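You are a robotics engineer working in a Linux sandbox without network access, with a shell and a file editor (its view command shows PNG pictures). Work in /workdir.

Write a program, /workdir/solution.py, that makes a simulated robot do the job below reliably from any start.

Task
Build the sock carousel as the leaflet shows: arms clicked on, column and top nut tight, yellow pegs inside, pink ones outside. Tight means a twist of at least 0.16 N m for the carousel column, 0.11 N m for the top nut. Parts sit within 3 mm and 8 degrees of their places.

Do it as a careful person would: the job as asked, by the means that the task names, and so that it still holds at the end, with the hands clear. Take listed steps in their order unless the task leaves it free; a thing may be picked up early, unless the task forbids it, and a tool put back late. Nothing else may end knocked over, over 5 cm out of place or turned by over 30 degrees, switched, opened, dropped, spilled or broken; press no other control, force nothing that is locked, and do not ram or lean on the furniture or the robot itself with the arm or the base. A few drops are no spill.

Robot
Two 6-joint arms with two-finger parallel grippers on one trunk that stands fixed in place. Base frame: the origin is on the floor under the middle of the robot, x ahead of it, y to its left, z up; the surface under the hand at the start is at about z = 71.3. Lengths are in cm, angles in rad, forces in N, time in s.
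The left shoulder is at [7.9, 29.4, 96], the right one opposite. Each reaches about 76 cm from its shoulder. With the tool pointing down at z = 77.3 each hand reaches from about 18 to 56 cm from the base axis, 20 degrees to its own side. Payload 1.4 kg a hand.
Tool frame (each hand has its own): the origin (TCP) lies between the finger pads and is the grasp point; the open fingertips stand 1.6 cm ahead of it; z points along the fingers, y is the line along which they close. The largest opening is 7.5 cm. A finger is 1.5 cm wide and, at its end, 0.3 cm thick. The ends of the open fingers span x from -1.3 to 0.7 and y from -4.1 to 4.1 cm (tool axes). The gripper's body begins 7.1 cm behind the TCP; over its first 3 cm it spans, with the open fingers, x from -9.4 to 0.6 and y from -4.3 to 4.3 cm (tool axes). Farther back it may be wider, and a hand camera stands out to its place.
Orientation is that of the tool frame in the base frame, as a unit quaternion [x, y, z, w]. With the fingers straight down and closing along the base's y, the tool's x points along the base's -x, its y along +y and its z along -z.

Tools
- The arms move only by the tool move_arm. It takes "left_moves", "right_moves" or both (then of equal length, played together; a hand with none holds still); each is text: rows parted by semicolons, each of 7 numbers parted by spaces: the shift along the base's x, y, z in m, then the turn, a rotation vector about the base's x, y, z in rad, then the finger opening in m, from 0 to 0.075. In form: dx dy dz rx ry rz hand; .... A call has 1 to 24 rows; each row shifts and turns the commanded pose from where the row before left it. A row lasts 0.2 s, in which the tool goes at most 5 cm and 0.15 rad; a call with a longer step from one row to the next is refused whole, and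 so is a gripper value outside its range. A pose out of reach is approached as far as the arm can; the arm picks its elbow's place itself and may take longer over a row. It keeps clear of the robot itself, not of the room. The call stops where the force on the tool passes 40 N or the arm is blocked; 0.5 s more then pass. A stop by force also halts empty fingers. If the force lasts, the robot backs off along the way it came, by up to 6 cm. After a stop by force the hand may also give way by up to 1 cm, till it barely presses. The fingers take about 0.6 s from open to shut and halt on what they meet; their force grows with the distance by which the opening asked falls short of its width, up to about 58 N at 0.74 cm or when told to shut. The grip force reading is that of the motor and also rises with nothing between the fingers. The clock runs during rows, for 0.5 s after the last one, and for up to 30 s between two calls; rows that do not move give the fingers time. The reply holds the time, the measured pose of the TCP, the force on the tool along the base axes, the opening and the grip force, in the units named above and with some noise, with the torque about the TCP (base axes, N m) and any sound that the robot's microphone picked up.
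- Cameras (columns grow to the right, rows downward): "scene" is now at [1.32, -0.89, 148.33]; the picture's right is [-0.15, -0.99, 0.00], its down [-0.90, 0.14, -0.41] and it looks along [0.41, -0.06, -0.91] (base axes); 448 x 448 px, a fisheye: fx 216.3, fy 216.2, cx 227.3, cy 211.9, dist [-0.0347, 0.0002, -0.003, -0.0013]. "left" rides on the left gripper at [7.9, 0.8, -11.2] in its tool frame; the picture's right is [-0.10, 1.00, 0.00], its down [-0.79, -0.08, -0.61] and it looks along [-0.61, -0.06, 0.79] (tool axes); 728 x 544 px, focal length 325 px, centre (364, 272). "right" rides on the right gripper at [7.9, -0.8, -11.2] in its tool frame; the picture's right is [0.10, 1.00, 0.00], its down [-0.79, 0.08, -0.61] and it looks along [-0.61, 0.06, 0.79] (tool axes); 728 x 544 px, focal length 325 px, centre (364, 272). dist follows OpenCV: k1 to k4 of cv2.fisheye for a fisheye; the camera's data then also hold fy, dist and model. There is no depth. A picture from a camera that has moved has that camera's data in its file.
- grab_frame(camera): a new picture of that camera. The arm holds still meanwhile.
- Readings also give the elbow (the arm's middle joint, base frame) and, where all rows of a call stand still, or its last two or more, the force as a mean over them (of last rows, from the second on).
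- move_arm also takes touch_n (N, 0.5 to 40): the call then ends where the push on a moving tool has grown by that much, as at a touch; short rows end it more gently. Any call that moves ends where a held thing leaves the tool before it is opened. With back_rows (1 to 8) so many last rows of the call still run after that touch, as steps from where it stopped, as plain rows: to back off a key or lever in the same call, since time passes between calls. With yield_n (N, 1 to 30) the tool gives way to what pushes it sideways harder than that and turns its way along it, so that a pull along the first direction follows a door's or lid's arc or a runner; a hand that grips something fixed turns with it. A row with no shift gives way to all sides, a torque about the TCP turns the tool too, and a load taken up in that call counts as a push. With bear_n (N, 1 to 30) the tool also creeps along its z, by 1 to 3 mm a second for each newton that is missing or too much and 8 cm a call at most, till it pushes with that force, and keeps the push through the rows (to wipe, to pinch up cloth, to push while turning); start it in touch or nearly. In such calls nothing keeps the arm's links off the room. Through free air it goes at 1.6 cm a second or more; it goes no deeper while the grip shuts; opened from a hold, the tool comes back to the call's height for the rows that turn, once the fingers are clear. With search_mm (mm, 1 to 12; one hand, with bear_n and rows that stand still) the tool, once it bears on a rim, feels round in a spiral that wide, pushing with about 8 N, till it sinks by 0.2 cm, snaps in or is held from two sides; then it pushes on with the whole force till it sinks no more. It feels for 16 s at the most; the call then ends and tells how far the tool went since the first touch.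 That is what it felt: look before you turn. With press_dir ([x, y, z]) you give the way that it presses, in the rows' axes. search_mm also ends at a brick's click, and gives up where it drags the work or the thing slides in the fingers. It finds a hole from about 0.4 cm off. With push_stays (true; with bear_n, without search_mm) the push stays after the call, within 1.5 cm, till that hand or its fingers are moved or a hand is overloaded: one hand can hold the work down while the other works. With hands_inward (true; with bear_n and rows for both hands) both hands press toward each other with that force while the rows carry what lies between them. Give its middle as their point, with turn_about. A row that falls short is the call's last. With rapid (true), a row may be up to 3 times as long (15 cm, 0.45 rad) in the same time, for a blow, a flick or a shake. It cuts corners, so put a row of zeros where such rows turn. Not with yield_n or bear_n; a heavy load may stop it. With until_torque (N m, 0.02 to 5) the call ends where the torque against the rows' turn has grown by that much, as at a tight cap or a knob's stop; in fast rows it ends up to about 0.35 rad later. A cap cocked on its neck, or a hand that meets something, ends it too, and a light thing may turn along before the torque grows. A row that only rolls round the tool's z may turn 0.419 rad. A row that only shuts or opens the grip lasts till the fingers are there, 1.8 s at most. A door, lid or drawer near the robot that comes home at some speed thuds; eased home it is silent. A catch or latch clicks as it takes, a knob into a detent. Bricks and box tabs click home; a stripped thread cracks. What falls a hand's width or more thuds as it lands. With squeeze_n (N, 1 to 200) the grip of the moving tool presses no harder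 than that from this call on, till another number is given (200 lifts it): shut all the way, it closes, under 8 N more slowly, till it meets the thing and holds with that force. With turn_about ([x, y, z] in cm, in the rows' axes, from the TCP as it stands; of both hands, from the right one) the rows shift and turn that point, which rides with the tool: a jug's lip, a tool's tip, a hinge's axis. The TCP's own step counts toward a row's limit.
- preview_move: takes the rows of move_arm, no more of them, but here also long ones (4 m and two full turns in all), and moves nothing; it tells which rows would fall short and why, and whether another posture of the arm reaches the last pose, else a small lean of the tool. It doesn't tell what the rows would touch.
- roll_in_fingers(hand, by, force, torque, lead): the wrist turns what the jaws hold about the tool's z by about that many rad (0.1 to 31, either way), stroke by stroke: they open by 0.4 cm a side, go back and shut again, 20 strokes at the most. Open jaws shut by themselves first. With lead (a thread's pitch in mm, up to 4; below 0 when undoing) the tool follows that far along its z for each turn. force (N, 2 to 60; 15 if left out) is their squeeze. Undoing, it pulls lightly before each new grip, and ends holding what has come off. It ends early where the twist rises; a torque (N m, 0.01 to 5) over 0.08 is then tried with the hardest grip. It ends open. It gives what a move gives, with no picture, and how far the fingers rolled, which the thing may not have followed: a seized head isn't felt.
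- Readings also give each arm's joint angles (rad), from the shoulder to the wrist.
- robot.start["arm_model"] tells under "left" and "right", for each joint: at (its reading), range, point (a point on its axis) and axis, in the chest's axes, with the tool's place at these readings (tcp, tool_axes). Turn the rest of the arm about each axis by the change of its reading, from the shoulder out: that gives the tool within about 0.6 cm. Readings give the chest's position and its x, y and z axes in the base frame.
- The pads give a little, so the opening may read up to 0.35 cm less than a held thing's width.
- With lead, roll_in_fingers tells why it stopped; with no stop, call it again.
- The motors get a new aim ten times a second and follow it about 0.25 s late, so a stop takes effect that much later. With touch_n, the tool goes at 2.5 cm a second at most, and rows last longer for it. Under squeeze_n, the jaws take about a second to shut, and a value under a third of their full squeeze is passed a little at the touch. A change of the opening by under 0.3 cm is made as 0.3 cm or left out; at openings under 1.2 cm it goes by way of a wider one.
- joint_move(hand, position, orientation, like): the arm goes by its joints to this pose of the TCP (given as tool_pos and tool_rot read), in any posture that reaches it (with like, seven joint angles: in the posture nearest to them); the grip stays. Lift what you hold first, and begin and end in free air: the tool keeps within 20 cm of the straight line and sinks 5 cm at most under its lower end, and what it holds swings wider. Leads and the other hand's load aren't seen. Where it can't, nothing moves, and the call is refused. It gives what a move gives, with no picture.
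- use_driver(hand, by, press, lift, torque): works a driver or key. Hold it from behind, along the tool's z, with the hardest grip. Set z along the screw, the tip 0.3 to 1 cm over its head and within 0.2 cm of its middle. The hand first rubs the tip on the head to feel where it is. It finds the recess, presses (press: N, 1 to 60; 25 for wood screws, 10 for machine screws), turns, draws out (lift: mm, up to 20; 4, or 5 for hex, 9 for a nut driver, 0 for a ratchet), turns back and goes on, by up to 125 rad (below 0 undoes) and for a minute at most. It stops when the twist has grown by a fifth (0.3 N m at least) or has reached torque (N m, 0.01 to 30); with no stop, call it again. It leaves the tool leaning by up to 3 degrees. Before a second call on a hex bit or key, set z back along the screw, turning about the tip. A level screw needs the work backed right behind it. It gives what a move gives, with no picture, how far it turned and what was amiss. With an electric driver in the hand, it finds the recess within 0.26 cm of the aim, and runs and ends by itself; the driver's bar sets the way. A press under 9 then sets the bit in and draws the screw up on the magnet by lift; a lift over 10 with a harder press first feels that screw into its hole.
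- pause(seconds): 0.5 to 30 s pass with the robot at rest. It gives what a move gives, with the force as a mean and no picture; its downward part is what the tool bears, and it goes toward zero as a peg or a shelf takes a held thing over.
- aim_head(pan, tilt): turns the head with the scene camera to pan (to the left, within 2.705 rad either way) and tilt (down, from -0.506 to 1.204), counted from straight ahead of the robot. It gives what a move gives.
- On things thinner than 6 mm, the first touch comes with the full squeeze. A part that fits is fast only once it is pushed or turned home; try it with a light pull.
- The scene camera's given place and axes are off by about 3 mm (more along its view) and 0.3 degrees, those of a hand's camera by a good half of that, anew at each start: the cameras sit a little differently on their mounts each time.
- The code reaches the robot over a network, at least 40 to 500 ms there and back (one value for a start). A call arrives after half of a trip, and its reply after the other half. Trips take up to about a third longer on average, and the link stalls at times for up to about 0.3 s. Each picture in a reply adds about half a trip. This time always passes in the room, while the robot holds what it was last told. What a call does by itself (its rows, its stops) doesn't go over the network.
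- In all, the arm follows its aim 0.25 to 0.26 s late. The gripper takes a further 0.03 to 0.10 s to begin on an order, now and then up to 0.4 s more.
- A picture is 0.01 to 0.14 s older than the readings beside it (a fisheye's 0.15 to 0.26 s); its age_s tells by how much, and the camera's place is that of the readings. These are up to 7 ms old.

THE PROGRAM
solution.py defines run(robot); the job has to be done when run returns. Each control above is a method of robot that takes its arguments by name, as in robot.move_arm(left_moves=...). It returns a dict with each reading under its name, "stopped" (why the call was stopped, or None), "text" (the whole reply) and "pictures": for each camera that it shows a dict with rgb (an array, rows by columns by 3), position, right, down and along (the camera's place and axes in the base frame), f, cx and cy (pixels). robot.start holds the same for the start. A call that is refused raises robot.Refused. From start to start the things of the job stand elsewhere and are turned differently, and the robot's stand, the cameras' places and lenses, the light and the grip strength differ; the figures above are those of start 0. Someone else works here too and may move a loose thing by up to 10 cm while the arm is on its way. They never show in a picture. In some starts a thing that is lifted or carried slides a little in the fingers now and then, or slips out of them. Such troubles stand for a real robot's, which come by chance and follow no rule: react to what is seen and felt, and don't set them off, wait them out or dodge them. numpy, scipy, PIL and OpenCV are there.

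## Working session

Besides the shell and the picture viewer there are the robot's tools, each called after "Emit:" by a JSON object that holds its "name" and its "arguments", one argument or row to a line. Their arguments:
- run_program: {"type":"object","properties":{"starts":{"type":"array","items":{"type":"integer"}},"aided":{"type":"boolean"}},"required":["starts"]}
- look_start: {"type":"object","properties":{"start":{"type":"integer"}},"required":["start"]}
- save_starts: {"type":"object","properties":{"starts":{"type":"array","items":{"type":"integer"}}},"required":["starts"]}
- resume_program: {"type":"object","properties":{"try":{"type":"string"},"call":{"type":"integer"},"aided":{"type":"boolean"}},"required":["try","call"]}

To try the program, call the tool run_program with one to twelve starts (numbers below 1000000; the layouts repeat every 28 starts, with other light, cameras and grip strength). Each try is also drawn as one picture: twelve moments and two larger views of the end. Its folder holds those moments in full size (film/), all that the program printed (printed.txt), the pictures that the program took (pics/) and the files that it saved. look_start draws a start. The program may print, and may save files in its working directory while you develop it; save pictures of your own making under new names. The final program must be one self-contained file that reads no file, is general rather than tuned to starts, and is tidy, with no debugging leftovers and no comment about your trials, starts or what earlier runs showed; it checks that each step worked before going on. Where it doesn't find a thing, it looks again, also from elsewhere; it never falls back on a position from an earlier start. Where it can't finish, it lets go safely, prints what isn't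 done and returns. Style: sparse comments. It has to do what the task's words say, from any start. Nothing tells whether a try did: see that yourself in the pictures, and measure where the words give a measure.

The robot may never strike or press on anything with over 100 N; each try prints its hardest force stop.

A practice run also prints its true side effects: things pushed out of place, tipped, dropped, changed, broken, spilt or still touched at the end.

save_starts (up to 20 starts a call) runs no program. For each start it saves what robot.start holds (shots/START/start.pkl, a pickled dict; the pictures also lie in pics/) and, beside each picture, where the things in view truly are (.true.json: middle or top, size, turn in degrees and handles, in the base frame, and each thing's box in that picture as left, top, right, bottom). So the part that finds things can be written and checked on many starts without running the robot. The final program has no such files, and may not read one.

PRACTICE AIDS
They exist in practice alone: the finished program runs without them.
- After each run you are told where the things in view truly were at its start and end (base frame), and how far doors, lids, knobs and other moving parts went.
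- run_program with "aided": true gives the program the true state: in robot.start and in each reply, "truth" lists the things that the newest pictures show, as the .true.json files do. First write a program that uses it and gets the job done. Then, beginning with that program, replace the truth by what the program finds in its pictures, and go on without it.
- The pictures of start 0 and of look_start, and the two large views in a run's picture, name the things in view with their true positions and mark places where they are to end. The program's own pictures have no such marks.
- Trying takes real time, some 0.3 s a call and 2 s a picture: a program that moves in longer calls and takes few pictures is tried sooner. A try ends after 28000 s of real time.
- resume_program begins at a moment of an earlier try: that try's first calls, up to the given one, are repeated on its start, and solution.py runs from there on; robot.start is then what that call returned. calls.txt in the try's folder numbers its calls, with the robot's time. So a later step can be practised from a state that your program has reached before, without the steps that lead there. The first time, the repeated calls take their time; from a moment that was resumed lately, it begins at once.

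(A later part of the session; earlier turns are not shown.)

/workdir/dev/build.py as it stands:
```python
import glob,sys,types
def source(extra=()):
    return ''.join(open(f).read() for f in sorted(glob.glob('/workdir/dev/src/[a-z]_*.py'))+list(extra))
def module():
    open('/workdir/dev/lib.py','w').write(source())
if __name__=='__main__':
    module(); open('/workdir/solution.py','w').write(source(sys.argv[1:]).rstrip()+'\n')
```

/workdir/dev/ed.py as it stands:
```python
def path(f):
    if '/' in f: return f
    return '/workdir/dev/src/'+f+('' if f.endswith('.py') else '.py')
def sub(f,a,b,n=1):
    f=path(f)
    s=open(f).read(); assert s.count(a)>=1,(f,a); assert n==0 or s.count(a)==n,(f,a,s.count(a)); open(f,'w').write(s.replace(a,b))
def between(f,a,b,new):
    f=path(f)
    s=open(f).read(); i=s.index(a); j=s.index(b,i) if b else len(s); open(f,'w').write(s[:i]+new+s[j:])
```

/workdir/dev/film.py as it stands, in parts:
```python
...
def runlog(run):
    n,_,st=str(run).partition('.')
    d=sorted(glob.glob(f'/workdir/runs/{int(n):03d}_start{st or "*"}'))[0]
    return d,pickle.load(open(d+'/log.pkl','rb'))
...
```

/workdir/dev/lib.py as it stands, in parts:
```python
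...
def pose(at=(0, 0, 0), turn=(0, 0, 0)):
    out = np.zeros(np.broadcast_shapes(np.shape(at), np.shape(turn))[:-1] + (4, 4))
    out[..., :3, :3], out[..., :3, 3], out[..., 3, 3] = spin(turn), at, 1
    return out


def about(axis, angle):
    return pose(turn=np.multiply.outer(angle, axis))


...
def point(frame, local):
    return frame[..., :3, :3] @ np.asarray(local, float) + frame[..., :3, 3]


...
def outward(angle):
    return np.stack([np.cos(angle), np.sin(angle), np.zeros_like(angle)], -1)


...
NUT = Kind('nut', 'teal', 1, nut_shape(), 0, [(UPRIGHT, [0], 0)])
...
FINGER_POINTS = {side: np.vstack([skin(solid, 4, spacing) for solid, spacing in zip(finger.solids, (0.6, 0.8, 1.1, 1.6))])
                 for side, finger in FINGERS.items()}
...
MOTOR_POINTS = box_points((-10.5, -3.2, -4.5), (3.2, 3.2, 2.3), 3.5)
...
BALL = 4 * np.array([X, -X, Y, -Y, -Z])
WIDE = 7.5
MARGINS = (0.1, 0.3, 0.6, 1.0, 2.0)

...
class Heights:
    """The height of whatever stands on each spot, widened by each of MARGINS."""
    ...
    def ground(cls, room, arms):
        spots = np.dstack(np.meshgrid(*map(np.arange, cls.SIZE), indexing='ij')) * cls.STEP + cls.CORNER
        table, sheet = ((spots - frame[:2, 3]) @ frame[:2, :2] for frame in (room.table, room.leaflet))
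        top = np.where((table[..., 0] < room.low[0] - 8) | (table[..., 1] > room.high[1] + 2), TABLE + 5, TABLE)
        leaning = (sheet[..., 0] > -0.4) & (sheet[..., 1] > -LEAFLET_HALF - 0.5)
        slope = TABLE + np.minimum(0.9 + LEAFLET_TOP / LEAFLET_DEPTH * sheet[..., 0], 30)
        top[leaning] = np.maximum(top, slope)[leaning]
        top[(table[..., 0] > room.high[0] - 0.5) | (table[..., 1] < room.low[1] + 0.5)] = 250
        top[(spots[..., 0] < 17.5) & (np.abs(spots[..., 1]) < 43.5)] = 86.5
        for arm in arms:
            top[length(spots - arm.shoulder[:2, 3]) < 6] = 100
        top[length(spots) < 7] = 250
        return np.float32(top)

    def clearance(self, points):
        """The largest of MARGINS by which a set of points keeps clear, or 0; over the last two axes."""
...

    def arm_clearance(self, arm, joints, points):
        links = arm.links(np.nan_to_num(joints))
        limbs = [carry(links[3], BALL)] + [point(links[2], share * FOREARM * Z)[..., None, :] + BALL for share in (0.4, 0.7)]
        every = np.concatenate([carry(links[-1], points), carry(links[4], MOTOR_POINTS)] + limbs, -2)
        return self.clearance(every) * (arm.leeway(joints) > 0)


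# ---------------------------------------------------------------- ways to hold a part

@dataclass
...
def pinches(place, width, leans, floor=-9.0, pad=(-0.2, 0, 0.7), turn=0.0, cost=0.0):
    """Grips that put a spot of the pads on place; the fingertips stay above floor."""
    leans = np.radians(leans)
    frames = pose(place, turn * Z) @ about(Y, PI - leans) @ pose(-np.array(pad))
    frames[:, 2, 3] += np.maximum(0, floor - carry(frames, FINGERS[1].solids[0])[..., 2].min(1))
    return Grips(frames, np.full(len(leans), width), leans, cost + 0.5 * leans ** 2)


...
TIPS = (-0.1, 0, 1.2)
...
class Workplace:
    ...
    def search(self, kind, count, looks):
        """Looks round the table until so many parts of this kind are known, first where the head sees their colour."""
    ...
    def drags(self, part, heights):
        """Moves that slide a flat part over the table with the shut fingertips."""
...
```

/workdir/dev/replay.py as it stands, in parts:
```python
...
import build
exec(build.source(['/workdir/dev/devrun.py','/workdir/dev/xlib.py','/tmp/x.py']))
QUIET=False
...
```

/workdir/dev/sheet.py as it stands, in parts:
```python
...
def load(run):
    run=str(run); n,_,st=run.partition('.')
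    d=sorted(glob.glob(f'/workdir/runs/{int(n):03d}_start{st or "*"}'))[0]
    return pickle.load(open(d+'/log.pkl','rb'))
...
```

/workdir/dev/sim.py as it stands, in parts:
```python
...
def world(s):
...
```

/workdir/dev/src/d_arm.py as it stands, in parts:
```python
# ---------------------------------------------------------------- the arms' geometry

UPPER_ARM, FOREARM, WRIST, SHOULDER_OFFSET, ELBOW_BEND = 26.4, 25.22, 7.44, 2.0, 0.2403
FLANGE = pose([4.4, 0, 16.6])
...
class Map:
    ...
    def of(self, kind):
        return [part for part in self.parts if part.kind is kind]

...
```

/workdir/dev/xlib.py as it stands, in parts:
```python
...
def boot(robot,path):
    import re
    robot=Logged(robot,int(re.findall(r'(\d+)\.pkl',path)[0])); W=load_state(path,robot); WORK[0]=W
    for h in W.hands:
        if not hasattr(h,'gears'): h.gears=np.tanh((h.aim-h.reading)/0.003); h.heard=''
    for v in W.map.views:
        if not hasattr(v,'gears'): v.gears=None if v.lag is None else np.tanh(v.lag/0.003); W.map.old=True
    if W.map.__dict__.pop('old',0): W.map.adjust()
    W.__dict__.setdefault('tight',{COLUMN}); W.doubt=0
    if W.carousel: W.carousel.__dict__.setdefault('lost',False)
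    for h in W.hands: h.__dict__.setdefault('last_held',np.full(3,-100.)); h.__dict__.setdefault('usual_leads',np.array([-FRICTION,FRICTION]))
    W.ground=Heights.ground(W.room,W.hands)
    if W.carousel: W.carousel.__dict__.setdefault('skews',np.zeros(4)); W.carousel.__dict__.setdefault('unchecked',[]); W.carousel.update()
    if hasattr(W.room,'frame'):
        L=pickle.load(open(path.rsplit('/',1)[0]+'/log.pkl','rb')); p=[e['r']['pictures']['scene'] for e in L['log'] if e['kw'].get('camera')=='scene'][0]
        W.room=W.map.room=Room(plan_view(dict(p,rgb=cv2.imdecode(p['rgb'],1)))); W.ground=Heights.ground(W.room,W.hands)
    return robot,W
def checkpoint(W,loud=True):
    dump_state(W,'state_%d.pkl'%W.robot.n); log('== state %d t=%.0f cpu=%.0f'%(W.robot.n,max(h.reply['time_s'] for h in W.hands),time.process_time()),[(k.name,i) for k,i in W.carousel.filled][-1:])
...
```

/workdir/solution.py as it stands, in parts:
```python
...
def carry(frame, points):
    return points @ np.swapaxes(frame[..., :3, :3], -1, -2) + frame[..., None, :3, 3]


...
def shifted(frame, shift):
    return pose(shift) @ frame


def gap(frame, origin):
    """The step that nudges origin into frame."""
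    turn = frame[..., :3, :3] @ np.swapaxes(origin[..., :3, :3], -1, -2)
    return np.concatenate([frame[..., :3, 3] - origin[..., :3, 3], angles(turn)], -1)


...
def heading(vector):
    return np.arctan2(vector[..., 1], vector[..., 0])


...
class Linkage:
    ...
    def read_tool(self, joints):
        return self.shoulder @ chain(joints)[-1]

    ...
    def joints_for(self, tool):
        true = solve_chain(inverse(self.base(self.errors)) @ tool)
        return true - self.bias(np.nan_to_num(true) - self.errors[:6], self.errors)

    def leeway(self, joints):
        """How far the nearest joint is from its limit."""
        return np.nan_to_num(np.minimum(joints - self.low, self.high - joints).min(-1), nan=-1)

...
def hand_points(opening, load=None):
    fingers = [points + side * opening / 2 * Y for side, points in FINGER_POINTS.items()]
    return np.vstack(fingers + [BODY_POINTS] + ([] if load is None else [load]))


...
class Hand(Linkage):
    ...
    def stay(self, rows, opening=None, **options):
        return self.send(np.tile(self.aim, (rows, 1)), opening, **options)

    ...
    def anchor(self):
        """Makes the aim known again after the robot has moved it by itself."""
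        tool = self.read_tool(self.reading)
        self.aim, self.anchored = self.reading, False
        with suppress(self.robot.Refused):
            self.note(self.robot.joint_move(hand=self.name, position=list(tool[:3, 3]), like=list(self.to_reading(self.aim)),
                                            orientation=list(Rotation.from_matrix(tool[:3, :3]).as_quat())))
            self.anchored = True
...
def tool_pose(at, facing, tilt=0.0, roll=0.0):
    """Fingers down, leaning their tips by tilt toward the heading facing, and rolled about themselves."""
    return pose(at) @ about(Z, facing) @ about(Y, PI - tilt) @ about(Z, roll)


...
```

```bash
cd /workdir && cat > /tmp/p.py <<'E'
from replay import *
T=pickle.load(open('/workdir/dev/truth.pkl','rb'))
for s in range(28):
    for x in T[s]['things']:
        if any(w in x['name'] for w in ('peg','arm','hub','nut','column')) and 'thumb' not in x['name']:
            if ('column' in x['name'] and abs(x['tilt']-90)>3) or ('column' not in x['name'] and x['tilt']>3) or x['foot_top_z'][0]>74.15: print(s,x['name'],x['centre'],x['yaw'],x['tilt'],x['foot_top_z'])
        if 'block' in x['name']: print(s,'   block',x['centre'],x['yaw'])
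E
dev/py /tmp/p.py; dev/simall "[7,22,19,12,15,0]" 600
```

```text
0    block [50.9, -5.0, 75.2] -45.0
1    block [32.5, -29.5, 75.2] -90.0
2    block [50.9, -12.0, 75.2] -45.0
3    block [32.5, -44.5, 75.2] -90.0
4    block [50.9, -12.0, 75.2] -45.0
5    block [32.5, -54.5, 75.2] -90.0
6    block [47.4, -8.5, 75.2] -45.0
7 yellow sock peg [47.4, -14.7, 76.0] 51.0 47 [73.7, 78.3]
7    block [54.4, -15.6, 75.2] -45.0
8    block [37.5, -44.5, 75.2] -90.0
9    block [32.5, -29.5, 75.2] -90.0
10    block [32.5, -29.5, 75.2] -90.0
11    block [47.4, -8.5, 75.2] -45.0
12 carousel column [51.1, 12.7, 79.9] 133.0 0 [74.0, 85.9]
12    block [50.9, -12.0, 75.2] -45.0
13    block [47.4, -8.5, 75.2] -45.0
14    block [42.5, -29.5, 75.2] -90.0
15    block [54.4, -8.5, 75.2] -45.0
16    block [50.9, -12.0, 75.2] -45.0
17    block [25.2, -38.3, 75.2] -86.0
18    block [47.4, -8.5, 75.2] -45.0
19    block [54.4, -8.5, 75.2] -45.0
20    block [50.9, -4.9, 75.2] -45.0
21    block [54.4, -15.6, 75.2] -45.0
22 yellow sock peg [55.8, -16.4, 77.2] 130.0 0 [74.6, 79.9]
22    block [55.9, -13.0, 75.2] -47.0
23    block [50.9, -12.0, 75.2] -45.0
24    block [47.4, -1.4, 75.2] -45.0
25    block [47.4, -8.5, 75.2] -45.0
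26    block [50.9, -12.0, 75.2] -45.0
27 carousel column [49.0, 13.6, 79.9] 126.0 0 [74.0, 85.9]
27    block [50.9, -12.0, 75.2] -45.0
7 22s ~ar30:3.1 Cl-75:3.2 Hr40:1.0 Al30:2.5 Al*20:2.2 Ar30:2.5 Ar*20:2.6 >nr52:5.4[d69 roll50 way6@-118 yaw147] Nr52:1.2 Yr20:1.3 Yr*30:1.9 Yr*40:2.6 Yr*40:5.6 Pl20:1.3 Pr20:1.4 Pr*40:4.0 
     BAD [('pink peg', 'no hand can take hol', [(array([18.8,  6.9]), 26)])]
19 15s ~al10:3.0 ~al10:3.2 Cl60:1.7 Hl30:0.9 Al*20:2.2 Al10:2.3 Al10:2.5 Al-15:2.5 Yr*30:1.6 s60 Yr*30:3.5 Yl*50:4.7 s90 Yr*50:4.9 Pl20:1.4 Pr*30:1.6 s120 Pr20:3.4 Pl10:1.9 
     BAD [('nut', 'no hand can take hol', [(array([73.6, -2.3]), 73)])]
15 16s Hl30:0.8 Al*10:2.0 Al10:2.4 Al*20:2.6 Al0:2.7 Nl46:1.1 Yl20:1.4 Yl*0:1.8 Yr*30:1.8 Yl10:2.2 Pr20:1.3 Pl10:1.5 s-90 Pr20:3.0 s-90 Pr20:3.0 
     BAD [('column', 'no hand can take hol', [(array([71. , -7.6]), 68)])]
22 19s ~al30:3.3 ~al10:3.1 ~pl10:6.0 ~pr20:5.6 Cl75:4.0 Hl40:1.0 Al30:2.6 Ar*30:2.7 Al10:3.2 ~al10:6.2 Al*20:2.8 Nr46:1.7 Yl10:1.3 Yr20:1.5 s-90 Yr20:3.0 s-60 Yr*60:6.1 Pr20:1.3 Pl10:1.4 Pl*30:1.6 s120 Pr*40:3.9 
12 13s ~pr10:5.6 Cr40:0.8 Hl30:0.8 Al10:2.3 Al20:2.6 Al10:2.9 s60 Ar*30:3.7 Nr40:1.0 Yr20:1.4 Yl*30:1.9 Yr*50:3.5 Pr20:1.3 Pl10:1.4 Pl10:1.5 Pl*0:1.8 
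     BAD [('yellow peg', 'no hand can take hol', [(array([71.9,  3.7]), 70)])]
0 18s ~ar10:3.1 ~cl90:7.3 Cl75:3.1 >hl52:65.8[d72 roll84 way2@159 yaw44] ~nl40:3.2 >hl52:7.8[d71 roll-85 way9@-142 yaw43] Hl40:1.0 Al*20:2.5 Al10:3.0 Al30:3.4 ~al10:5.4 Al*10:2.3 Nl10:0.7 Yl20:1.5 Yr*30:1.7 s60 Yr*30:3.3 s90 Yr*50:4.6 Pl10:1.2 Pl*0:1.6 Pr*30:1.6 s-150 Pr*30:5.1 
```

View /workdir/dev/a.png

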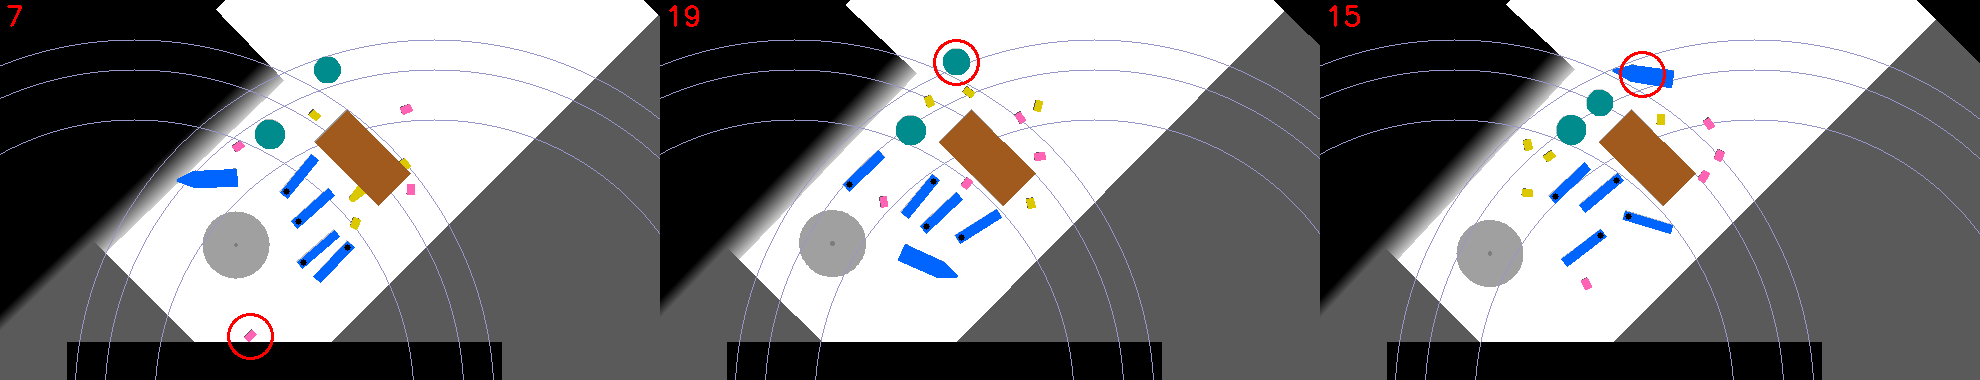

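View /workdir/dev/b.png

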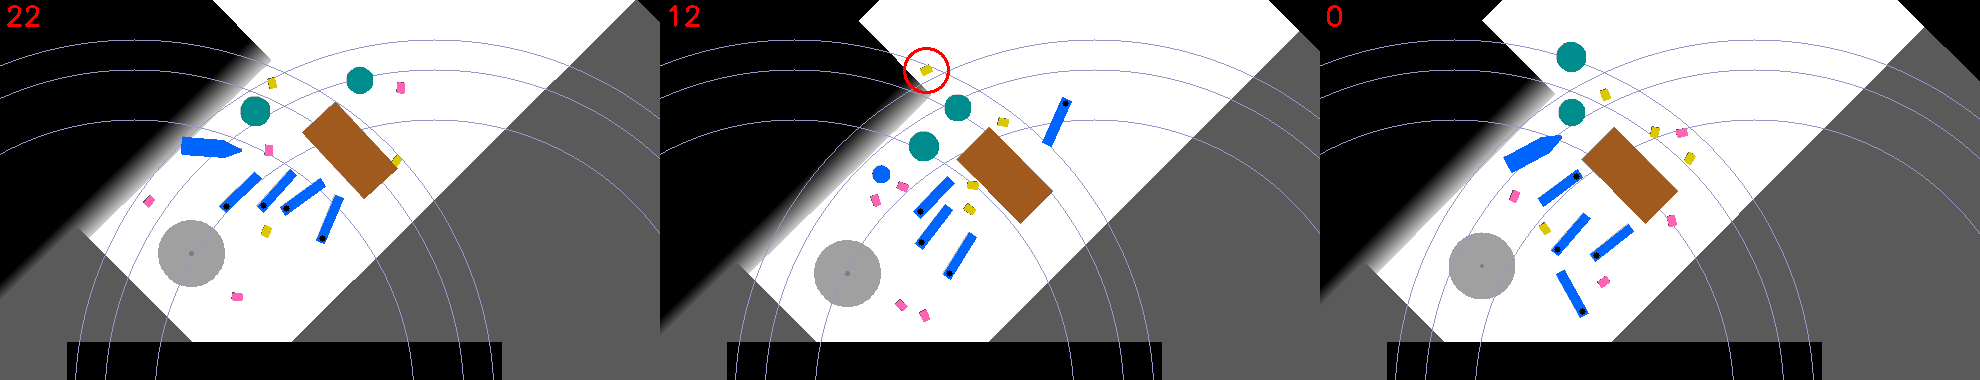

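```bash
cd /workdir && ls shots/7/pics shots/7 | head; cat > /tmp/p.py <<'E'
import cv2,numpy as np
ims=[]
for s in (7,12):
    im=cv2.imread('/workdir/shots/%d/pics/000_scene.png'%s)[90:400,60:400]
    ims.append(cv2.resize(im,None,fx=2.6,fy=2.6,interpolation=cv2.INTER_CUBIC))
cv2.imwrite('/workdir/dev/a.png',np.hstack(ims))
E
python3 /tmp/p.py; grep -n "TROUBLE" runs/051_start0/trace.txt | head -8
```

```text
shots/7:
pics
start.pkl

shots/7/pics:
000_left.json
000_left.png
000_left.true.json
000_right.json
000_right.png
12:[80] TROUBLE the column is not held properly
23:[111] TROUBLE the column is not held properly
34:[137] TROUBLE the column is not held properly
88:[236] TROUBLE the left arm was stopped: stopped in row 5 (left hand): the held thing left the tool; the commanded pose is now the measured one
116:[293] TROUBLE something is in the way of the hub
119:[297] TROUBLE the hub is not where it was
122:[299] TROUBLE the hub is not where it was
129:[319] TROUBLE the hub is not where it was
```

View /workdir/dev/a.png

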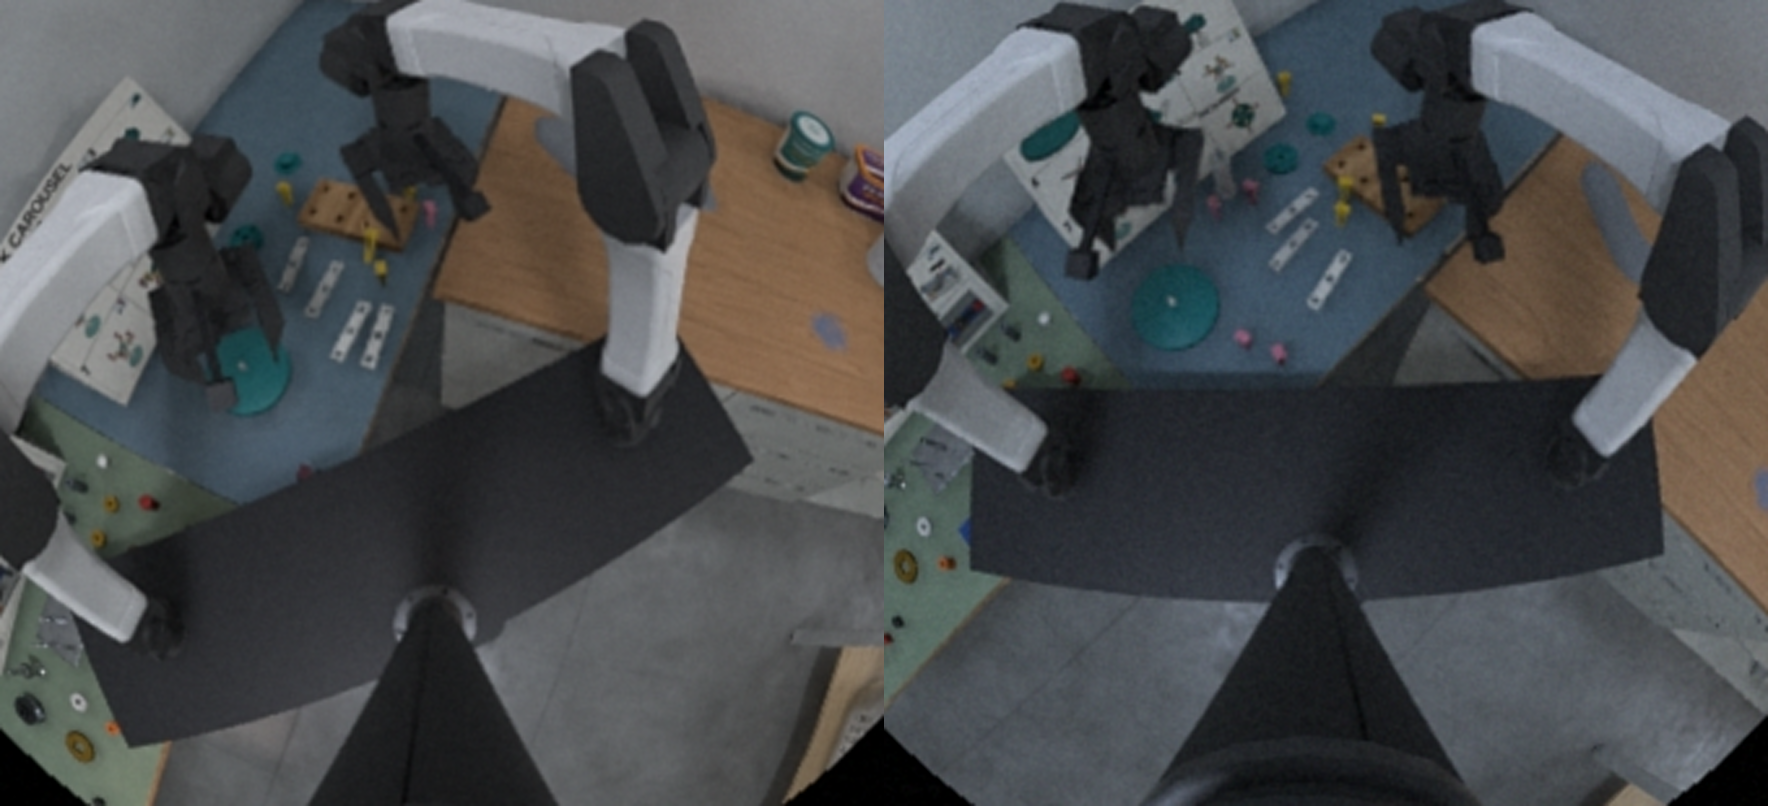

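```bash
cd /workdir && cat > /tmp/p.py <<'E'
from replay import *
import collections,re
for run in ('51.0','51.2','51.4','51.6','51.8','51.9'):
    d,L=runlog(run)
    for e in L['log']:
        r=e.get('r')
        if r and 'text' in r:
            ex=[l for l in r['text'].split('\n') if 'itself' in l or 'out of reach' in l or 'robot\'s' in l or 'blocked' in l]
            if ex and run=='51.0' or ex and 'itself' in ex[0]:
                h='left' if 'left_moves' in e['kw'] else 'right'
                print(run,e['n'],r[h+'_tool_pos'],ex[0][:230])
        elif 'refused' in e: print(run,e['n'],'REF',e['refused'][:200])
E
dev/py /tmp/p.py | head -30; sed -n 1,36p runs/051_start0/trace.txt | cut -c1-160
```

```text
51.0 72 [20.21, 19.18, 78.66] left hand out of reach, approached as far as the arm can: row 1 (row 1: the arm would meet the robot's body; short by 0.6 cm and 0.017 rad)
51.0 74 [20.22, 19.13, 78.6] left hand out of reach, approached as far as the arm can: row 1 (row 1: the arm would meet the robot's body; short by 0.8 cm and 0.017 rad)
51.0 76 [20.22, 19.12, 78.6] left hand out of reach, approached as far as the arm can: row 1 (row 1: the arm would meet the robot's body; short by 2.0 cm and 0.035 rad)
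51.0 78 [20.2, 19.11, 78.6] left hand out of reach, approached as far as the arm can: row 1 (row 1: the arm would meet the robot's body; short by 2.1 cm and 0.052 rad)
51.0 89 [20.19, 17.62, 77.23] left hand out of reach, approached as far as the arm can: row 4 (row 4: the arm would meet the robot's body; short by 0.5 cm and 0.0 rad)
51.6 622 REF row 1 steps farther than a row can; nothing moved
== state 43 t=99 cpu=26 []
[43] move column 5.79 left [1.57] [1.23] [2.64] None [55.84 14.05 75.61]
[48] confirm column 0.84 154.33 0.99 [-0.14  0.23 -0.25 -0.    0.    0.  ] [ 0.   -0.   -0.01]
[52] confirm column 0.81 166.85 0.99 [ 0.28 -0.4   0.49 -0.   -0.   -0.01] [-0.21  0.25  0.49]
[56] pick miss [ 0.1  -0.08  0.16 -0.   -0.01  0.  ]
[60]    held 0.78 111.41 [5.1  0.01 0.58]
== state 67 t=142 cpu=31 []
[67] move column 4.56 left [1.31] [0.86] [2.64] 0 [20.54 18.41 75.61]
[69] confirm column 0.76 161.44 0.99 [ 0.01 -0.01  0.1   0.01 -0.    0.  ] [0.05 0.04 0.21]
[71] confirm column 0.80 185.28 0.97 [ 0.16 -0.24 -0.01 -0.    0.   -0.  ] [-0.   -0.   -0.01]
[79] pick miss [ 0.01  0.07 -1.97 -0.   -0.   -0.01]
[80] TROUBLE the column is not held properly
[83] move column 5.49 left [1.22] [1.45] [2.64] None [20.31 18.41 75.59]
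[85] confirm column 0.84 165.51 0.99 [ 0.09 -0.17 -0.06 -0.   -0.    0.  ] [-0.   -0.   -0.01]
[88] confirm column 0.88 175.70 0.96 [-0.06  0.18 -0.02 -0.   -0.   -0.  ] [-0.01 -0.   -0.02]
[91] pick miss [ 0.07 -0.08  0.03  0.   -0.    0.  ]
[96]    held 0.65 171.24 [5.95 0.05 3.56]
== state 104 t=192 cpu=38 []
[104] move column 0.53 left [0.] [0.] [2.64] 0 [43.11  9.   79.95]
[106] confirm column 0.83 145.01 0.98 [ 0.05 -0.17  0.04 -0.   -0.    0.05] [ 0. -0. -0.]
[109] confirm column 0.82 162.97 0.93 [ 0.15 -0.16  0.08 -0.   -0.   -0.06] [-0.03  0.02  0.08]
[110] pick miss [-0.12  0.03 -0.1   0.    0.   -0.  ]
[111] TROUBLE the column is not held properly
[114] move yellow peg 6.43 left [0.44] [0.1] [1.98] None [38.88 13.75 74.62]
[116] confirm yellow peg 0.88 51.50 0.98 [-0.06  0.42  0.26 -0.   -0.01 -0.  ] [-0.02  0.03  0.03]
[118] confirm yellow peg 0.94 58.27 0.96 [-0.12 -0.24 -0.03 -0.   -0.   -0.01] [ 0.03 -0.04 -0.03]
[120] pick miss [ 0.09 -0.07  0.16 -0.01  0.    0.01]
[124]    held 0.18 44.00 [-4.32 -0.    3.4 ]
== state 131 t=234 cpu=44 []
[131] move column 0.53 left [0.] [0.] [2.64] 0 [43.1   8.83 79.95]
[133] confirm column 0.82 145.77 0.96 [ 0.02 -0.15 -0.07 -0.   -0.    0.04] [-0.    0.    0.01]
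[135] confirm column 0.84 164.14 0.92 [ 0.12 -0.02  0.15 -0.   -0.   -0.04] [-0.06  0.04  0.15]
[136] pick miss [-0.05 -0.03 -0.08  0.   -0.    0.  ]
[137] TROUBLE the column is not held properly
[140] move column 0.76 left [0.7] [0.24] [2.64] 0 [43.09  8.78 79.95]
[142] confirm column 0.81 165.18 0.90 [-0.03 -0.06 -0.03 -0.   -0.   -0.01] [ 0. -0. -0.]
```

```bash
cd /workdir && ls runs/037_start7 | head; cat > /tmp/x.py <<'E'
def probe(W):
    import re
    rng=np.random.default_rng(0); out=[]
    for h in W.hands:
        h.anchor(); h.stay(3,3.3)
    def ask(h,tools):
        tools=np.concatenate([h.read_tool(h.aim)[None],tools]); rows=gap(tools[1:],tools[:-1])*[.01,.01,.01,1,1,1]
        text='; '.join(' '.join('%.6f'%v for v in (*r,0.033)) for r in rows)
        return W.robot.preview_move(**{h.name+'_moves':text})['text']
    n=0
    while n<90:
        h=W.hands[n%2]; way=-X if n%6<4 else -Z
        at=np.array([rng.uniform(14,24) if n%6>=4 else 17,rng.uniform(-5,20)*h.side,rng.uniform(76,81) if n%6<4 else 80])
        t=tool_pose(at,heading(at-h.shoulder[:3,3])+rng.normal(0,.6),rng.uniform(-.6,.8),rng.uniform(-1.8,1.8))
        tools=shifted(t,np.outer(np.arange(22)[::-1]*-0.5,way))
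        j=h.joints_for(tools)
        if h.leeway(j).min()<0.02: continue
        P=carry(tools[0],hand_points(3.3))
        if ((P[:,0]<19)&(P[:,2]<89)).any(): continue
        P=carry(tools[-1],hand_points(3.3))
        if not ((P[:,0]<15)&(P[:,2]<85)).any(): continue
        tools=h.read_tool(j); n+=1
        txt=ask(h,np.concatenate([shifted(tools[:1],(100-tools[0,2,3])*Z),tools]))
        out.append((h.name,tools,txt))
    pickle.dump(out,open('probe.pkl','wb')); print(out[0][2]); print(out[1][2])
E
dev/go 37.7 $(ls runs/037_start7 | grep -o 'state_[0-9]*' | cut -d_ -f2) "probe(W)"; grep -n "boot(robot" solution.py | tail -1
```

```text
calls.txt
film.png
log.pkl
printed.txt
solution.py
state_44.pkl
runs/037_start7
2672:    robot,W=boot(robot,'/workdir/runs/037_start7/state_44.pkl')
```

Emit:
{"name": "resume_program", "arguments": {
  "try": "037_start7",
  "call": 44,
  "aided": true
}}

```text
start 7: the program crashed; ended at 97 s after 0 calls; force stops 0; side effects: none; picture: runs/053_start7/film.png
truly, at the start (base frame, cm): weighted carousel foot middle [36.9, 9.7, 75.8], turned -64.0 degrees; carousel hub middle [59.1, 3.0, 75.1], turned -53.0 degrees; carousel arm middle [36.1, -6.7, 74.5], turned -49.0 degrees; carousel arm middle [33.6, -9.8, 74.5], turned 137.0 degrees; carousel arm middle [44.3, -5.6, 74.5], turned -48.0 degrees; carousel arm middle [50.7, -2.9, 74.5], turned -40.0 degrees; yellow sock peg middle [47.4, -14.7, 76.0], turned 51.0 degrees; yellow sock peg middle [53.1, -24.0, 76.6], turned -145.0 degrees; yellow sock peg middle [62.9, -6.0, 76.6], turned 48.0 degrees; yellow sock peg middle [41.3, -14.1, 76.6], turned -18.0 degrees; pink sock peg middle [56.7, 9.3, 76.6], turned -54.0 degrees; pink sock peg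 middle [64.1, -24.3, 76.6], turned 108.0 degrees; pink sock peg middle [48.1, -25.2, 76.6], turned -1.0 degrees; pink sock peg middle [18.8, 6.9, 76.6], turned -45.0 degrees; carousel column middle [50.2, 15.6, 75.6], turned 94.0 degrees; top nut middle [72.0, -8.5, 75.0], turned 165.0 degrees
truly, at the end (base frame, cm): weighted carousel foot middle [36.9, 9.7, 75.8], turned -64.0 degrees; carousel hub middle [59.1, 3.0, 75.1], turned -53.0 degrees; carousel arm middle [36.1, -6.7, 74.5], turned -49.0 degrees; carousel arm middle [33.6, -9.8, 74.5], turned 137.0 degrees; carousel arm middle [44.3, -5.6, 74.5], turned -48.0 degrees; carousel arm middle [50.7, -2.9, 74.5], turned -40.0 degrees; yellow sock peg middle [47.4, -14.7, 76.0], turned 51.0 degrees; yellow sock peg middle [53.1, -24.0, 76.6], turned -145.0 degrees; yellow sock peg middle [62.9, -6.0, 76.6], turned 48.0 degrees; yellow sock peg middle [41.3, -14.1, 76.6], turned -18.0 degrees; pink sock peg middle [56.7, 9.3, 76.6], turned -54.0 degrees; pink sock peg middle [64.1, -24.3, 76.6], turned 108.0 degrees; pink sock peg middle [48.1, -25.2, 76.6], turned -1.0 degrees; pink sock peg middle [18.8, 6.9, 76.6], turned -45.0 degrees; carousel column middle [50.2, 15.6, 75.6], turned 94.0 degrees; top nut middle [72.0, -8.5, 75.0], turned 165.0 degrees
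Traceback (most recent call last):
  File "solution.py", line 2672, in run
    robot,W=boot(robot,'/workdir/runs/037_start7/state_44.pkl')
            ~~~~^^^^^^^^^^^^^^^^^^^^^^^^^^^^^^^^^^^^^^^^^^^^^^^
  File "solution.py", line 2612, in boot
    W.ground=Heights.ground(W.room,W.hands)
             ~~~~~~~~~~~~~~^^^^^^^^^^^^^^^^
  File "solution.py", line 1102, in ground
    table, sheet = ((spots - frame[:2, 3]) @ frame[:2, :2] for frame in (room.table, room.leaflet))
                                                                         ^^^^^^^^^^
AttributeError: 'Room' object has no attribute 'table'
```

```bash
cd /workdir && cat > /tmp/e.py <<'E'
from ed import *
sub('/workdir/dev/xlib.py',"""    W.ground=Heights.ground(W.room,W.hands)
    if W.carousel: W.carousel.__dict__.setdefault('skews'""","""    if W.carousel: W.carousel.__dict__.setdefault('skews'""")
sub('/workdir/dev/xlib.py',"""    return robot,W
""","""    W.ground=Heights.ground(W.room,W.hands)
    return robot,W
""")
E
dev/py /tmp/e.py; dev/go 37.7 44 "probe(W)"
```

```text
runs/037_start7
```

Emit:
{"name": "resume_program", "arguments": {
  "try": "037_start7",
  "call": 44,
  "aided": true
}}

```text
start 7: the program ran to its end; ended at 111 s after 94 calls; force stops 0; side effects: none; picture: runs/054_start7/film.png
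truly, at the start (base frame, cm): weighted carousel foot middle [36.9, 9.7, 75.8], turned -64.0 degrees; carousel hub middle [59.1, 3.0, 75.1], turned -53.0 degrees; carousel arm middle [36.1, -6.7, 74.5], turned -49.0 degrees; carousel arm middle [33.6, -9.8, 74.5], turned 137.0 degrees; carousel arm middle [44.3, -5.6, 74.5], turned -48.0 degrees; carousel arm middle [50.7, -2.9, 74.5], turned -40.0 degrees; yellow sock peg middle [47.4, -14.7, 76.0], turned 51.0 degrees; yellow sock peg middle [53.1, -24.0, 76.6], turned -145.0 degrees; yellow sock peg middle [62.9, -6.0, 76.6], turned 48.0 degrees; yellow sock peg middle [41.3, -14.1, 76.6], turned -18.0 degrees; pink sock peg middle [56.7, 9.3, 76.6], turned -54.0 degrees; pink sock peg middle [64.1, -24.3, 76.6], turned 108.0 degrees; pink sock peg middle [48.1, -25.2, 76.6], turned -1.0 degrees; pink sock peg middle [18.8, 6.9, 76.6], turned -45.0 degrees; carousel column middle [50.2, 15.6, 75.6], turned 94.0 degrees; top nut middle [72.0, -8.5, 75.0], turned 165.0 degrees
truly, at the end (base frame, cm): weighted carousel foot middle [36.9, 9.7, 75.8], turned -64.0 degrees; carousel hub middle [59.1, 3.0, 75.1], turned -53.0 degrees; carousel arm middle [36.1, -6.7, 74.5], turned -49.0 degrees; carousel arm middle [33.6, -9.8, 74.5], turned 137.0 degrees; carousel arm middle [44.3, -5.6, 74.5], turned -48.0 degrees; carousel arm middle [50.7, -2.9, 74.5], turned -40.0 degrees; yellow sock peg middle [47.4, -14.7, 76.0], turned 51.0 degrees; yellow sock peg middle [53.1, -24.0, 76.6], turned -145.0 degrees; yellow sock peg middle [62.9, -6.0, 76.6], turned 48.0 degrees; yellow sock peg middle [41.3, -14.1, 76.6], turned -18.0 degrees; pink sock peg middle [56.7, 9.3, 76.6], turned -54.0 degrees; pink sock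 peg middle [64.1, -24.3, 76.6], turned 108.0 degrees; pink sock peg middle [48.1, -25.2, 76.6], turned -1.0 degrees; carousel column middle [50.2, 15.6, 75.6], turned 94.0 degrees; top nut middle [72.0, -8.5, 75.0], turned 165.0 degrees; winch leaflet middle [25.4, 63.5, 88.7], turned -45.0 degrees
left hand would fall short: row 1, 17, 18, 19, 20, 21, 22, 23 (row 1: joint 4 at its end (1 is at the shoulder); short by 6.5 cm and 0.314 rad; no clear posture reaches the last pose from here)
right hand would fall short: row 15, 16, 17, 18, 19, 20, 21, 22, 23 (row 15: the arm would meet the robot's body; short by 0.7 cm and 0.0 rad; no clear posture reaches the last pose from here)
```

```bash
cd /workdir && cat > /tmp/p.py <<'E'
from replay import *
import re
from scipy.optimize import least_squares
out=pickle.load(open('/workdir/runs/054_start7/probe.pkl','rb')); D=[]
for name,tools,txt in out:
    m=re.search(r'row ([\d, ]+) \(',txt)
    if not m: print('none',txt[:80]); continue
    rows=[int(x) for x in m[1].split(',')]
    k=23
    while k-1 in rows: k-=1
    if 23 not in rows or k<3: continue
    T=tools[k-2].copy(); T[:3,3]=(tools[k-2,:3,3]+tools[k-3,:3,3])/2
    D.append(T)
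D=np.array(D); P=carry(D,hand_points(3.3)); nf=sum(len(p) for p in FINGER_POINTS.values())
def sd(a,b):
    dx,dz=P[...,0]-a,P[...,2]-b
    return np.where((dx>0)&(dz>0),np.hypot(dx,dz),np.maximum(dx,dz))
r=least_squares(lambda v: sd(v[0],v[1]).min(1)-v[2],[15,84,1],loss='soft_l1',f_scale=0.3); print(r.x,len(D))
d=sd(*r.x[:2]); H=hand_points(3.3)
for k in np.argsort(d.min(1)): i=d[k].argmin(); print('%.2f'%d[k,i],H[i],P[k,i])
E
dev/py /tmp/p.py | awk 'NR<2||NR%2==0'
```

```text
none every row is in reach
[16.61 86.63 -1.08] 79
-2.10 [0.45 1.95 1.6 ] [14.52 -9.46 76.13]
-1.82 [  8.82   2.1  -10.25] [14.8   2.89 84.42]
-1.74 [-10.3   5.   -5.9] [14.88  8.32 84.39]
-1.66 [-10.3   5.   -5.9] [14.96  8.66 84.67]
-1.54 [ 0.6 -5.  -8.6] [15.06 -1.46 85.08]
-1.48 [-7.19 -5.   -5.9 ] [15.13 -7.87 85.02]
-1.46 [  8.82  -2.1  -10.25] [ 9.78  1.45 85.16]
-1.41 [ 0.6  5.  -5.9] [15.2   0.77 83.72]
-1.40 [ 0.6  5.  -5.9] [15.21  4.82 84.51]
-1.37 [  8.82   2.1  -10.25] [14.94  5.99 85.26]
-1.34 [ 10.35  -2.1  -12.22] [15.27  9.12 84.49]
-1.32 [  8.82   2.1  -10.25] [12.45  8.86 85.31]
-1.25 [-10.3   5.   -5.9] [14.96 10.57 85.38]
-1.23 [ 0.6  -5.   -7.25] [ 15.39 -13.16  84.14]
-1.19 [ 0.6  5.  -5.9] [15.43  1.94 85.34]
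-1.13 [ 0.6 -5.  -5.9] [15.48  0.97 84.55]
-1.13 [ 0.7   4.25 -4.  ] [15.48  3.26 84.73]
-1.12 [-4.07 -5.   -5.9 ] [ 15.5  -15.58  85.22]
-1.08 [ 0.6  5.  -5.9] [15.53  8.5  83.14]
-1.08 [ 0.6  5.  -5.9] [15.47  2.4  85.55]
-1.07 [-10.3  -5.   -8.6] [ 15.55 -20.75  84.64]
-0.99 [ 0.7  -4.25 -4.  ] [ 15.63 -17.04  85.61]
-0.97 [ 0.6 -5.  -5.9] [15.65 -1.48 83.74]
-0.95 [-4.07  5.   -5.9 ] [15.67 15.51 85.25]
-0.93 [-5.63 -5.   -7.25] [15.62 -8.51 85.69]
-0.92 [  8.82   0.   -10.25] [15.69  1.19 85.6 ]
-0.89 [-6.3   4.25 -4.  ] [15.72 13.72 85.09]
-0.88 [ 0.7   4.25 -4.  ] [15.73  2.76 85.48]
-0.84 [-1.3  -4.25 -4.  ] [ 15.77 -15.51  85.7 ]
-0.84 [ 0.7  -4.25 -4.  ] [15.77 -1.12 84.84]
-0.83 [  8.82   1.05 -10.25] [15.25  9.07 85.79]
-0.81 [ 0.6 -5.  -5.9] [15.8  -0.07 85.41]
-0.80 [ 0.7  -4.25 -5.3 ] [15.81 -2.88 85.67]
-0.69 [-4.    2.95 -2.  ] [15.9   3.46 85.94]
-0.62 [ 0.6 -5.  -5.9] [15.99 -4.26 84.96]
-0.60 [-6.3   2.95 -4.  ] [15.83 11.99 86.02]
-0.58 [-5.15  3.6  -3.  ] [16.03  5.52 85.35]
-0.49 [ 0.7   4.25 -4.  ] [16.12  5.63 85.6 ]
-0.41 [ 0.7  -4.25 -5.3 ] [16.21 -3.85 85.65]
```

```bash
cd /workdir && : > /tmp/x.py; sed -n 1,104p dev/src/d_arm.py | grep -n "def \|^[A-Z]" ; cat > /tmp/e.py <<'E'
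from ed import *
sub('e_space','''        top[(spots[..., 0] < 17.5) & (np.abs(spots[..., 1]) < 43.5)] = 86.5''','''        top[(np.abs(spots) < TRUNK[:2]).all(-1)] = TRUNK[2]''')
sub('e_space','''MARGINS = (''','''TRUNK = np.array([16.2, 43.5, 86.5])
MARGINS = (''')
between('e_space','''    def arm_clearance''','''

# ------''','''    def arm_clearance(self, arm, joints, points):
        """Like clearance, for a whole arm. The robot also refuses poses that meet its trunk by its own reckoning."""
        links, allowed = arm.links(np.nan_to_num(joints)), arm.leeway(joints) > 0
        limbs = [carry(links[3], BALL)] + [point(links[2], share * FOREARM * Z)[..., None, :] + BALL for share in (0.4, 0.7)]
        every = np.concatenate([carry(links[-1], points), carry(links[4], MOTOR_POINTS)] + limbs, -2)
        if (links[-1][..., 0, 3] < 34).any():
            allowed &= (np.abs(carry(arm.read_tool(np.nan_to_num(joints)), points)) > TRUNK + 0.3).any(-1).all(-1)
        return self.clearance(every) * allowed
''')
E
dev/py /tmp/e.py; cat > /tmp/p.py <<'E'
from sim import *
W=world(12); h=W.hands[1]; H=Heights(W.ground)
for pad,z in (((-0.2,0,0.7),4.8),(TIPS,4.8),(TIPS,5.0)):
  for lean in (50,55,58,61,64,67,70):
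    g=pinches((0,0,z),1.38,[lean],0,pad); ds=np.arange(60,80,0.1)
    fr=pose(h.shoulder[:3,3]*(X+Y)+74*Z+np.outer(ds,outward(0.15)))@about(Z,0.15)
    j=h.joints_for(fr@g.frames[0]); ok=(h.leeway(j)>0.015)
    print(pad,z,lean,ds[ok].max() if ok.any() else None,'low %.1f'%(carry(g.frames[0],hand_points(3))[:,2].min()),H.arm_clearance(h,j[ok][-1:],hand_points(3)))
W=world(19); n=W.map.of(NUT)[0]; H=Heights(W.ground)
for m in list(W.drags(n,H))[::5]: print(m.hand.name,m.share,m.way,m.cost,m.grip.leans)
E
dev/py /tmp/p.py
```

```text
3:UPPER_ARM, FOREARM, WRIST, SHOULDER_OFFSET, ELBOW_BEND = 26.4, 25.22, 7.44, 2.0, 0.2403
4:FLANGE = pose([4.4, 0, 16.6])
5:LINKS = pose([(0, 0, 0), (SHOULDER_OFFSET, 0, 0), (0, 0, UPPER_ARM), (0, 0, FOREARM), (0, 0, WRIST), (0, 0, 0)])
6:AXES = np.array([Z, Y, Y, Y, X, Z])
7:BENDS = np.array([0, 0, -ELBOW_BEND, ELBOW_BEND, 0, 0])
9:MASSES = [(1.3, 1, (0, 0, 13)), (0.9, 2, (0, 0, 13)), (0.4, 3, (0, 0, 4)), (0.4, 4, (0, 0, 3.5)), (0.7, 5, (1.8, 0, 9))]
11:ERROR_SPREAD = np.r_[[0.035] * 6, 0.8, 0.8, 0.8, 0.015, 0.015, 0.001, [0.17] * 3, [0.003] * 3,
13:USUAL_ERRORS = np.r_[np.zeros(18), 0, 0.0007, 0, 0.008, 0.008, 0, -0.0028, -0.001, -0.0002, -0.0006, -0.0011, -0.0012]
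16:def chain(joints):
24:def solve_chain(tool):
39:def weight_torques(joints):
49:def read_pose(reply, name):
56:    def __init__(self, name, start):
65:    def from_reading(self, reading):
68:    def to_reading(self, joints):
71:    def read_tool(self, joints):
74:    def read_joints(self, tool):
77:    def base(self, errors):
80:    def links(self, joints, gears=0.0, errors=None):
87:    def bias(joints, errors):
90:    def tool(self, joints):
93:    def lens(self, errors=None):
97:    def camera(self, joints, gears, errors):
100:    def joints_for(self, tool):
104:    def leeway(self, joints):
(-0.2, 0, 0.7) 4.8 50 69.50000000000014 low 3.7 [2.]
(-0.2, 0, 0.7) 4.8 55 71.20000000000016 low 3.6 [2.]
(-0.2, 0, 0.7) 4.8 58 72.10000000000016 low 2.7 [2.]
(-0.2, 0, 0.7) 4.8 61 72.90000000000018 low 1.8 [2.]
(-0.2, 0, 0.7) 4.8 64 73.70000000000019 low 1.0 [2.]
(-0.2, 0, 0.7) 4.8 67 74.30000000000021 low 0.1 [2.]
(-0.2, 0, 0.7) 4.8 70 74.9000000000002 low -0.7 [0.]
(-0.1, 0, 1.2) 4.8 50 69.80000000000014 low 4.1 [2.]
(-0.1, 0, 1.2) 4.8 55 71.50000000000017 low 3.9 [2.]
(-0.1, 0, 1.2) 4.8 58 72.50000000000017 low 3.0 [2.]
(-0.1, 0, 1.2) 4.8 61 73.30000000000018 low 2.2 [2.]
(-0.1, 0, 1.2) 4.8 64 74.1000000000002 low 1.3 [2.]
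(-0.1, 0, 1.2) 4.8 67 74.80000000000021 low 0.4 [2.]
(-0.1, 0, 1.2) 4.8 70 75.40000000000022 low -0.4 [0.]
(-0.1, 0, 1.2) 5.0 50 69.80000000000014 low 4.3 [2.]
(-0.1, 0, 1.2) 5.0 55 71.50000000000017 low 4.1 [2.]
(-0.1, 0, 1.2) 5.0 58 72.50000000000017 low 3.2 [2.]
(-0.1, 0, 1.2) 5.0 61 73.30000000000018 low 2.4 [2.]
(-0.1, 0, 1.2) 5.0 64 74.1000000000002 low 1.5 [2.]
(-0.1, 0, 1.2) 5.0 67 74.80000000000021 low 0.6 [2.]
(-0.1, 0, 1.2) 5.0 70 75.40000000000022 low -0.2 [0.]
left 1 [-1.5 -2.6  0. ] 4.803506644641611 [1.]
left 0.4 [-0.6  1.   0. ] 7.580333295392361 [1.]
left 0.4 [-0.9 -0.8  0. ] 6.702839420650849 [1.]
left 0.4 [-0.6  1.   0. ] 7.447950627389435 [1.]
left 0.4 [-0.9 -0.8  0. ] 6.802540457776142 [1.]
left 0.4 [-0.9  0.8  0. ] 7.105838397808368 [1.]
left 0.4 [-0.6 -1.   0. ] 6.533742834038922 [1.]
left 0.4 [-0.9  0.8  0. ] 7.07931878754496 [1.]
left 0.4 [-0.6 -1.   0. ] 6.695444067877901 [1.]
left 0.4 [-1.1 -0.4  0. ] 7.697672334578412 [1.]
left 0.4 [-0.2  1.2  0. ] 6.959758472131271 [1.]
left 0.4 [-1.1 -0.4  0. ] 7.4243720392771735 [1.]
right 1 [-0.5  3.   0. ] 4.168951071179083 [1.]
right 1 [-2.8  1.   0. ] 4.263793344111657 [1.]
right 1 [-2.8  1.   0. ] 4.290172399702311 [1.]
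right 1 [-1.  -5.9  0. ] 4.244792627510674 [1.]
right 1 [-0.5 -3.   0. ] 4.256898553747846 [1.]
right 1 [ 1.  -5.9  0. ] 4.15666646066632 [1.]
right 1 [ 1.5 -2.6  0. ] 4.162711019509177 [1.]
right 1 [ 1.5 -2.6  0. ] 4.0864787947796515 [0.9]
right 0.4 [0.2 1.2 0. ] 5.677098214240419 [1.]
right 0.4 [-1.2  0.   0. ] 6.03097429857929 [1.]
right 0.4 [ 0.2 -1.2  0. ] 6.642460275072878 [1.]
right 0.4 [-0.6  1.   0. ] 5.464562234366285 [1.]
right 0.4 [-0.9 -0.8  0. ] 6.166217916330603 [1.]
right 0.4 [ 0.9 -0.8  0. ] 6.510334380435267 [1.]
right 0.4 [-1.2  0.   0. ] 5.8366444078036155 [1.]
right 0.4 [ 0.2 -1.2  0. ] 6.748181665019702 [1.]
right 0.4 [-1.1  0.4  0. ] 5.441337477329634 [1.]
right 0.4 [-0.2 -1.2  0. ] 6.1364394703815925 [1.]
right 0.4 [-0.9  0.8  0. ] 5.866605388387673 [1.]
right 0.4 [-0.6 -1.   0. ] 5.718057346267752 [1.]
right 0.4 [-0.6  1.   0. ] 6.400410917151904 [1.]
right 0.4 [-0.9 -0.8  0. ] 6.012049325740639 [1.]
right 0.4 [-0.2  1.2  0. ] 6.588996600462119 [1.]
right 0.4 [-1.1 -0.4  0. ] 5.649439168023671 [1.]
right 0.4 [ 0.6 -1.   0. ] 5.634012539496799 [1.]
right 0.4 [-1.2  0.   0. ] 5.872286399553271 [1.]
right 0.4 [ 0.2 -1.2  0. ] 5.959920501515966 [1.]
right 0.4 [-1.1  0.4  0. ] 6.421266497507263 [1.]
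right 0.4 [-0.2 -1.2  0. ] 5.530514575244738 [1.]
right 0.4 [-0.2  1.2  0. ] 6.789027895001644 [1.]
right 0.4 [-1.1 -0.4  0. ] 6.31072319285368 [1.]
right 0.4 [ 0.6 -1.   0. ] 5.842567326393546 [1.]
right 0.4 [-1.1  0.4  0. ] 6.743891731560007 [0.9]
right 0.4 [-0.2 -1.2  0. ] 6.305827210327237 [0.9]
right 0.4 [-0.9  0.8  0. ] 6.8877357445825185 [0.9]
right 0.4 [-0.6 -1.   0. ] 6.562606856890782 [0.9]
right 0.4 [-0.6  1.   0. ] 6.157980357563499 [0.9]
right 0.4 [-0.9 -0.8  0. ] 6.6484892999136385 [0.9]
right 0.4 [-0.2  1.2  0. ] 6.222007486684005 [0.9]
right 0.4 [-1.1 -0.4  0. ] 7.0427638962073615 [0.9]
right 0.4 [ 0.6 -1.   0. ] 6.090355027477079 [0.9]
right 0.4 [-1.2  0.   0. ] 6.481502401620888 [0.9]
right 0.4 [ 0.2 -1.2  0. ] 6.766811265268418 [0.9]
right 0.4 [-1.1  0.4  0. ] 6.349629171702713 [0.9]
right 0.4 [-0.2 -1.2  0. ] 6.769770856495222 [0.9]
```

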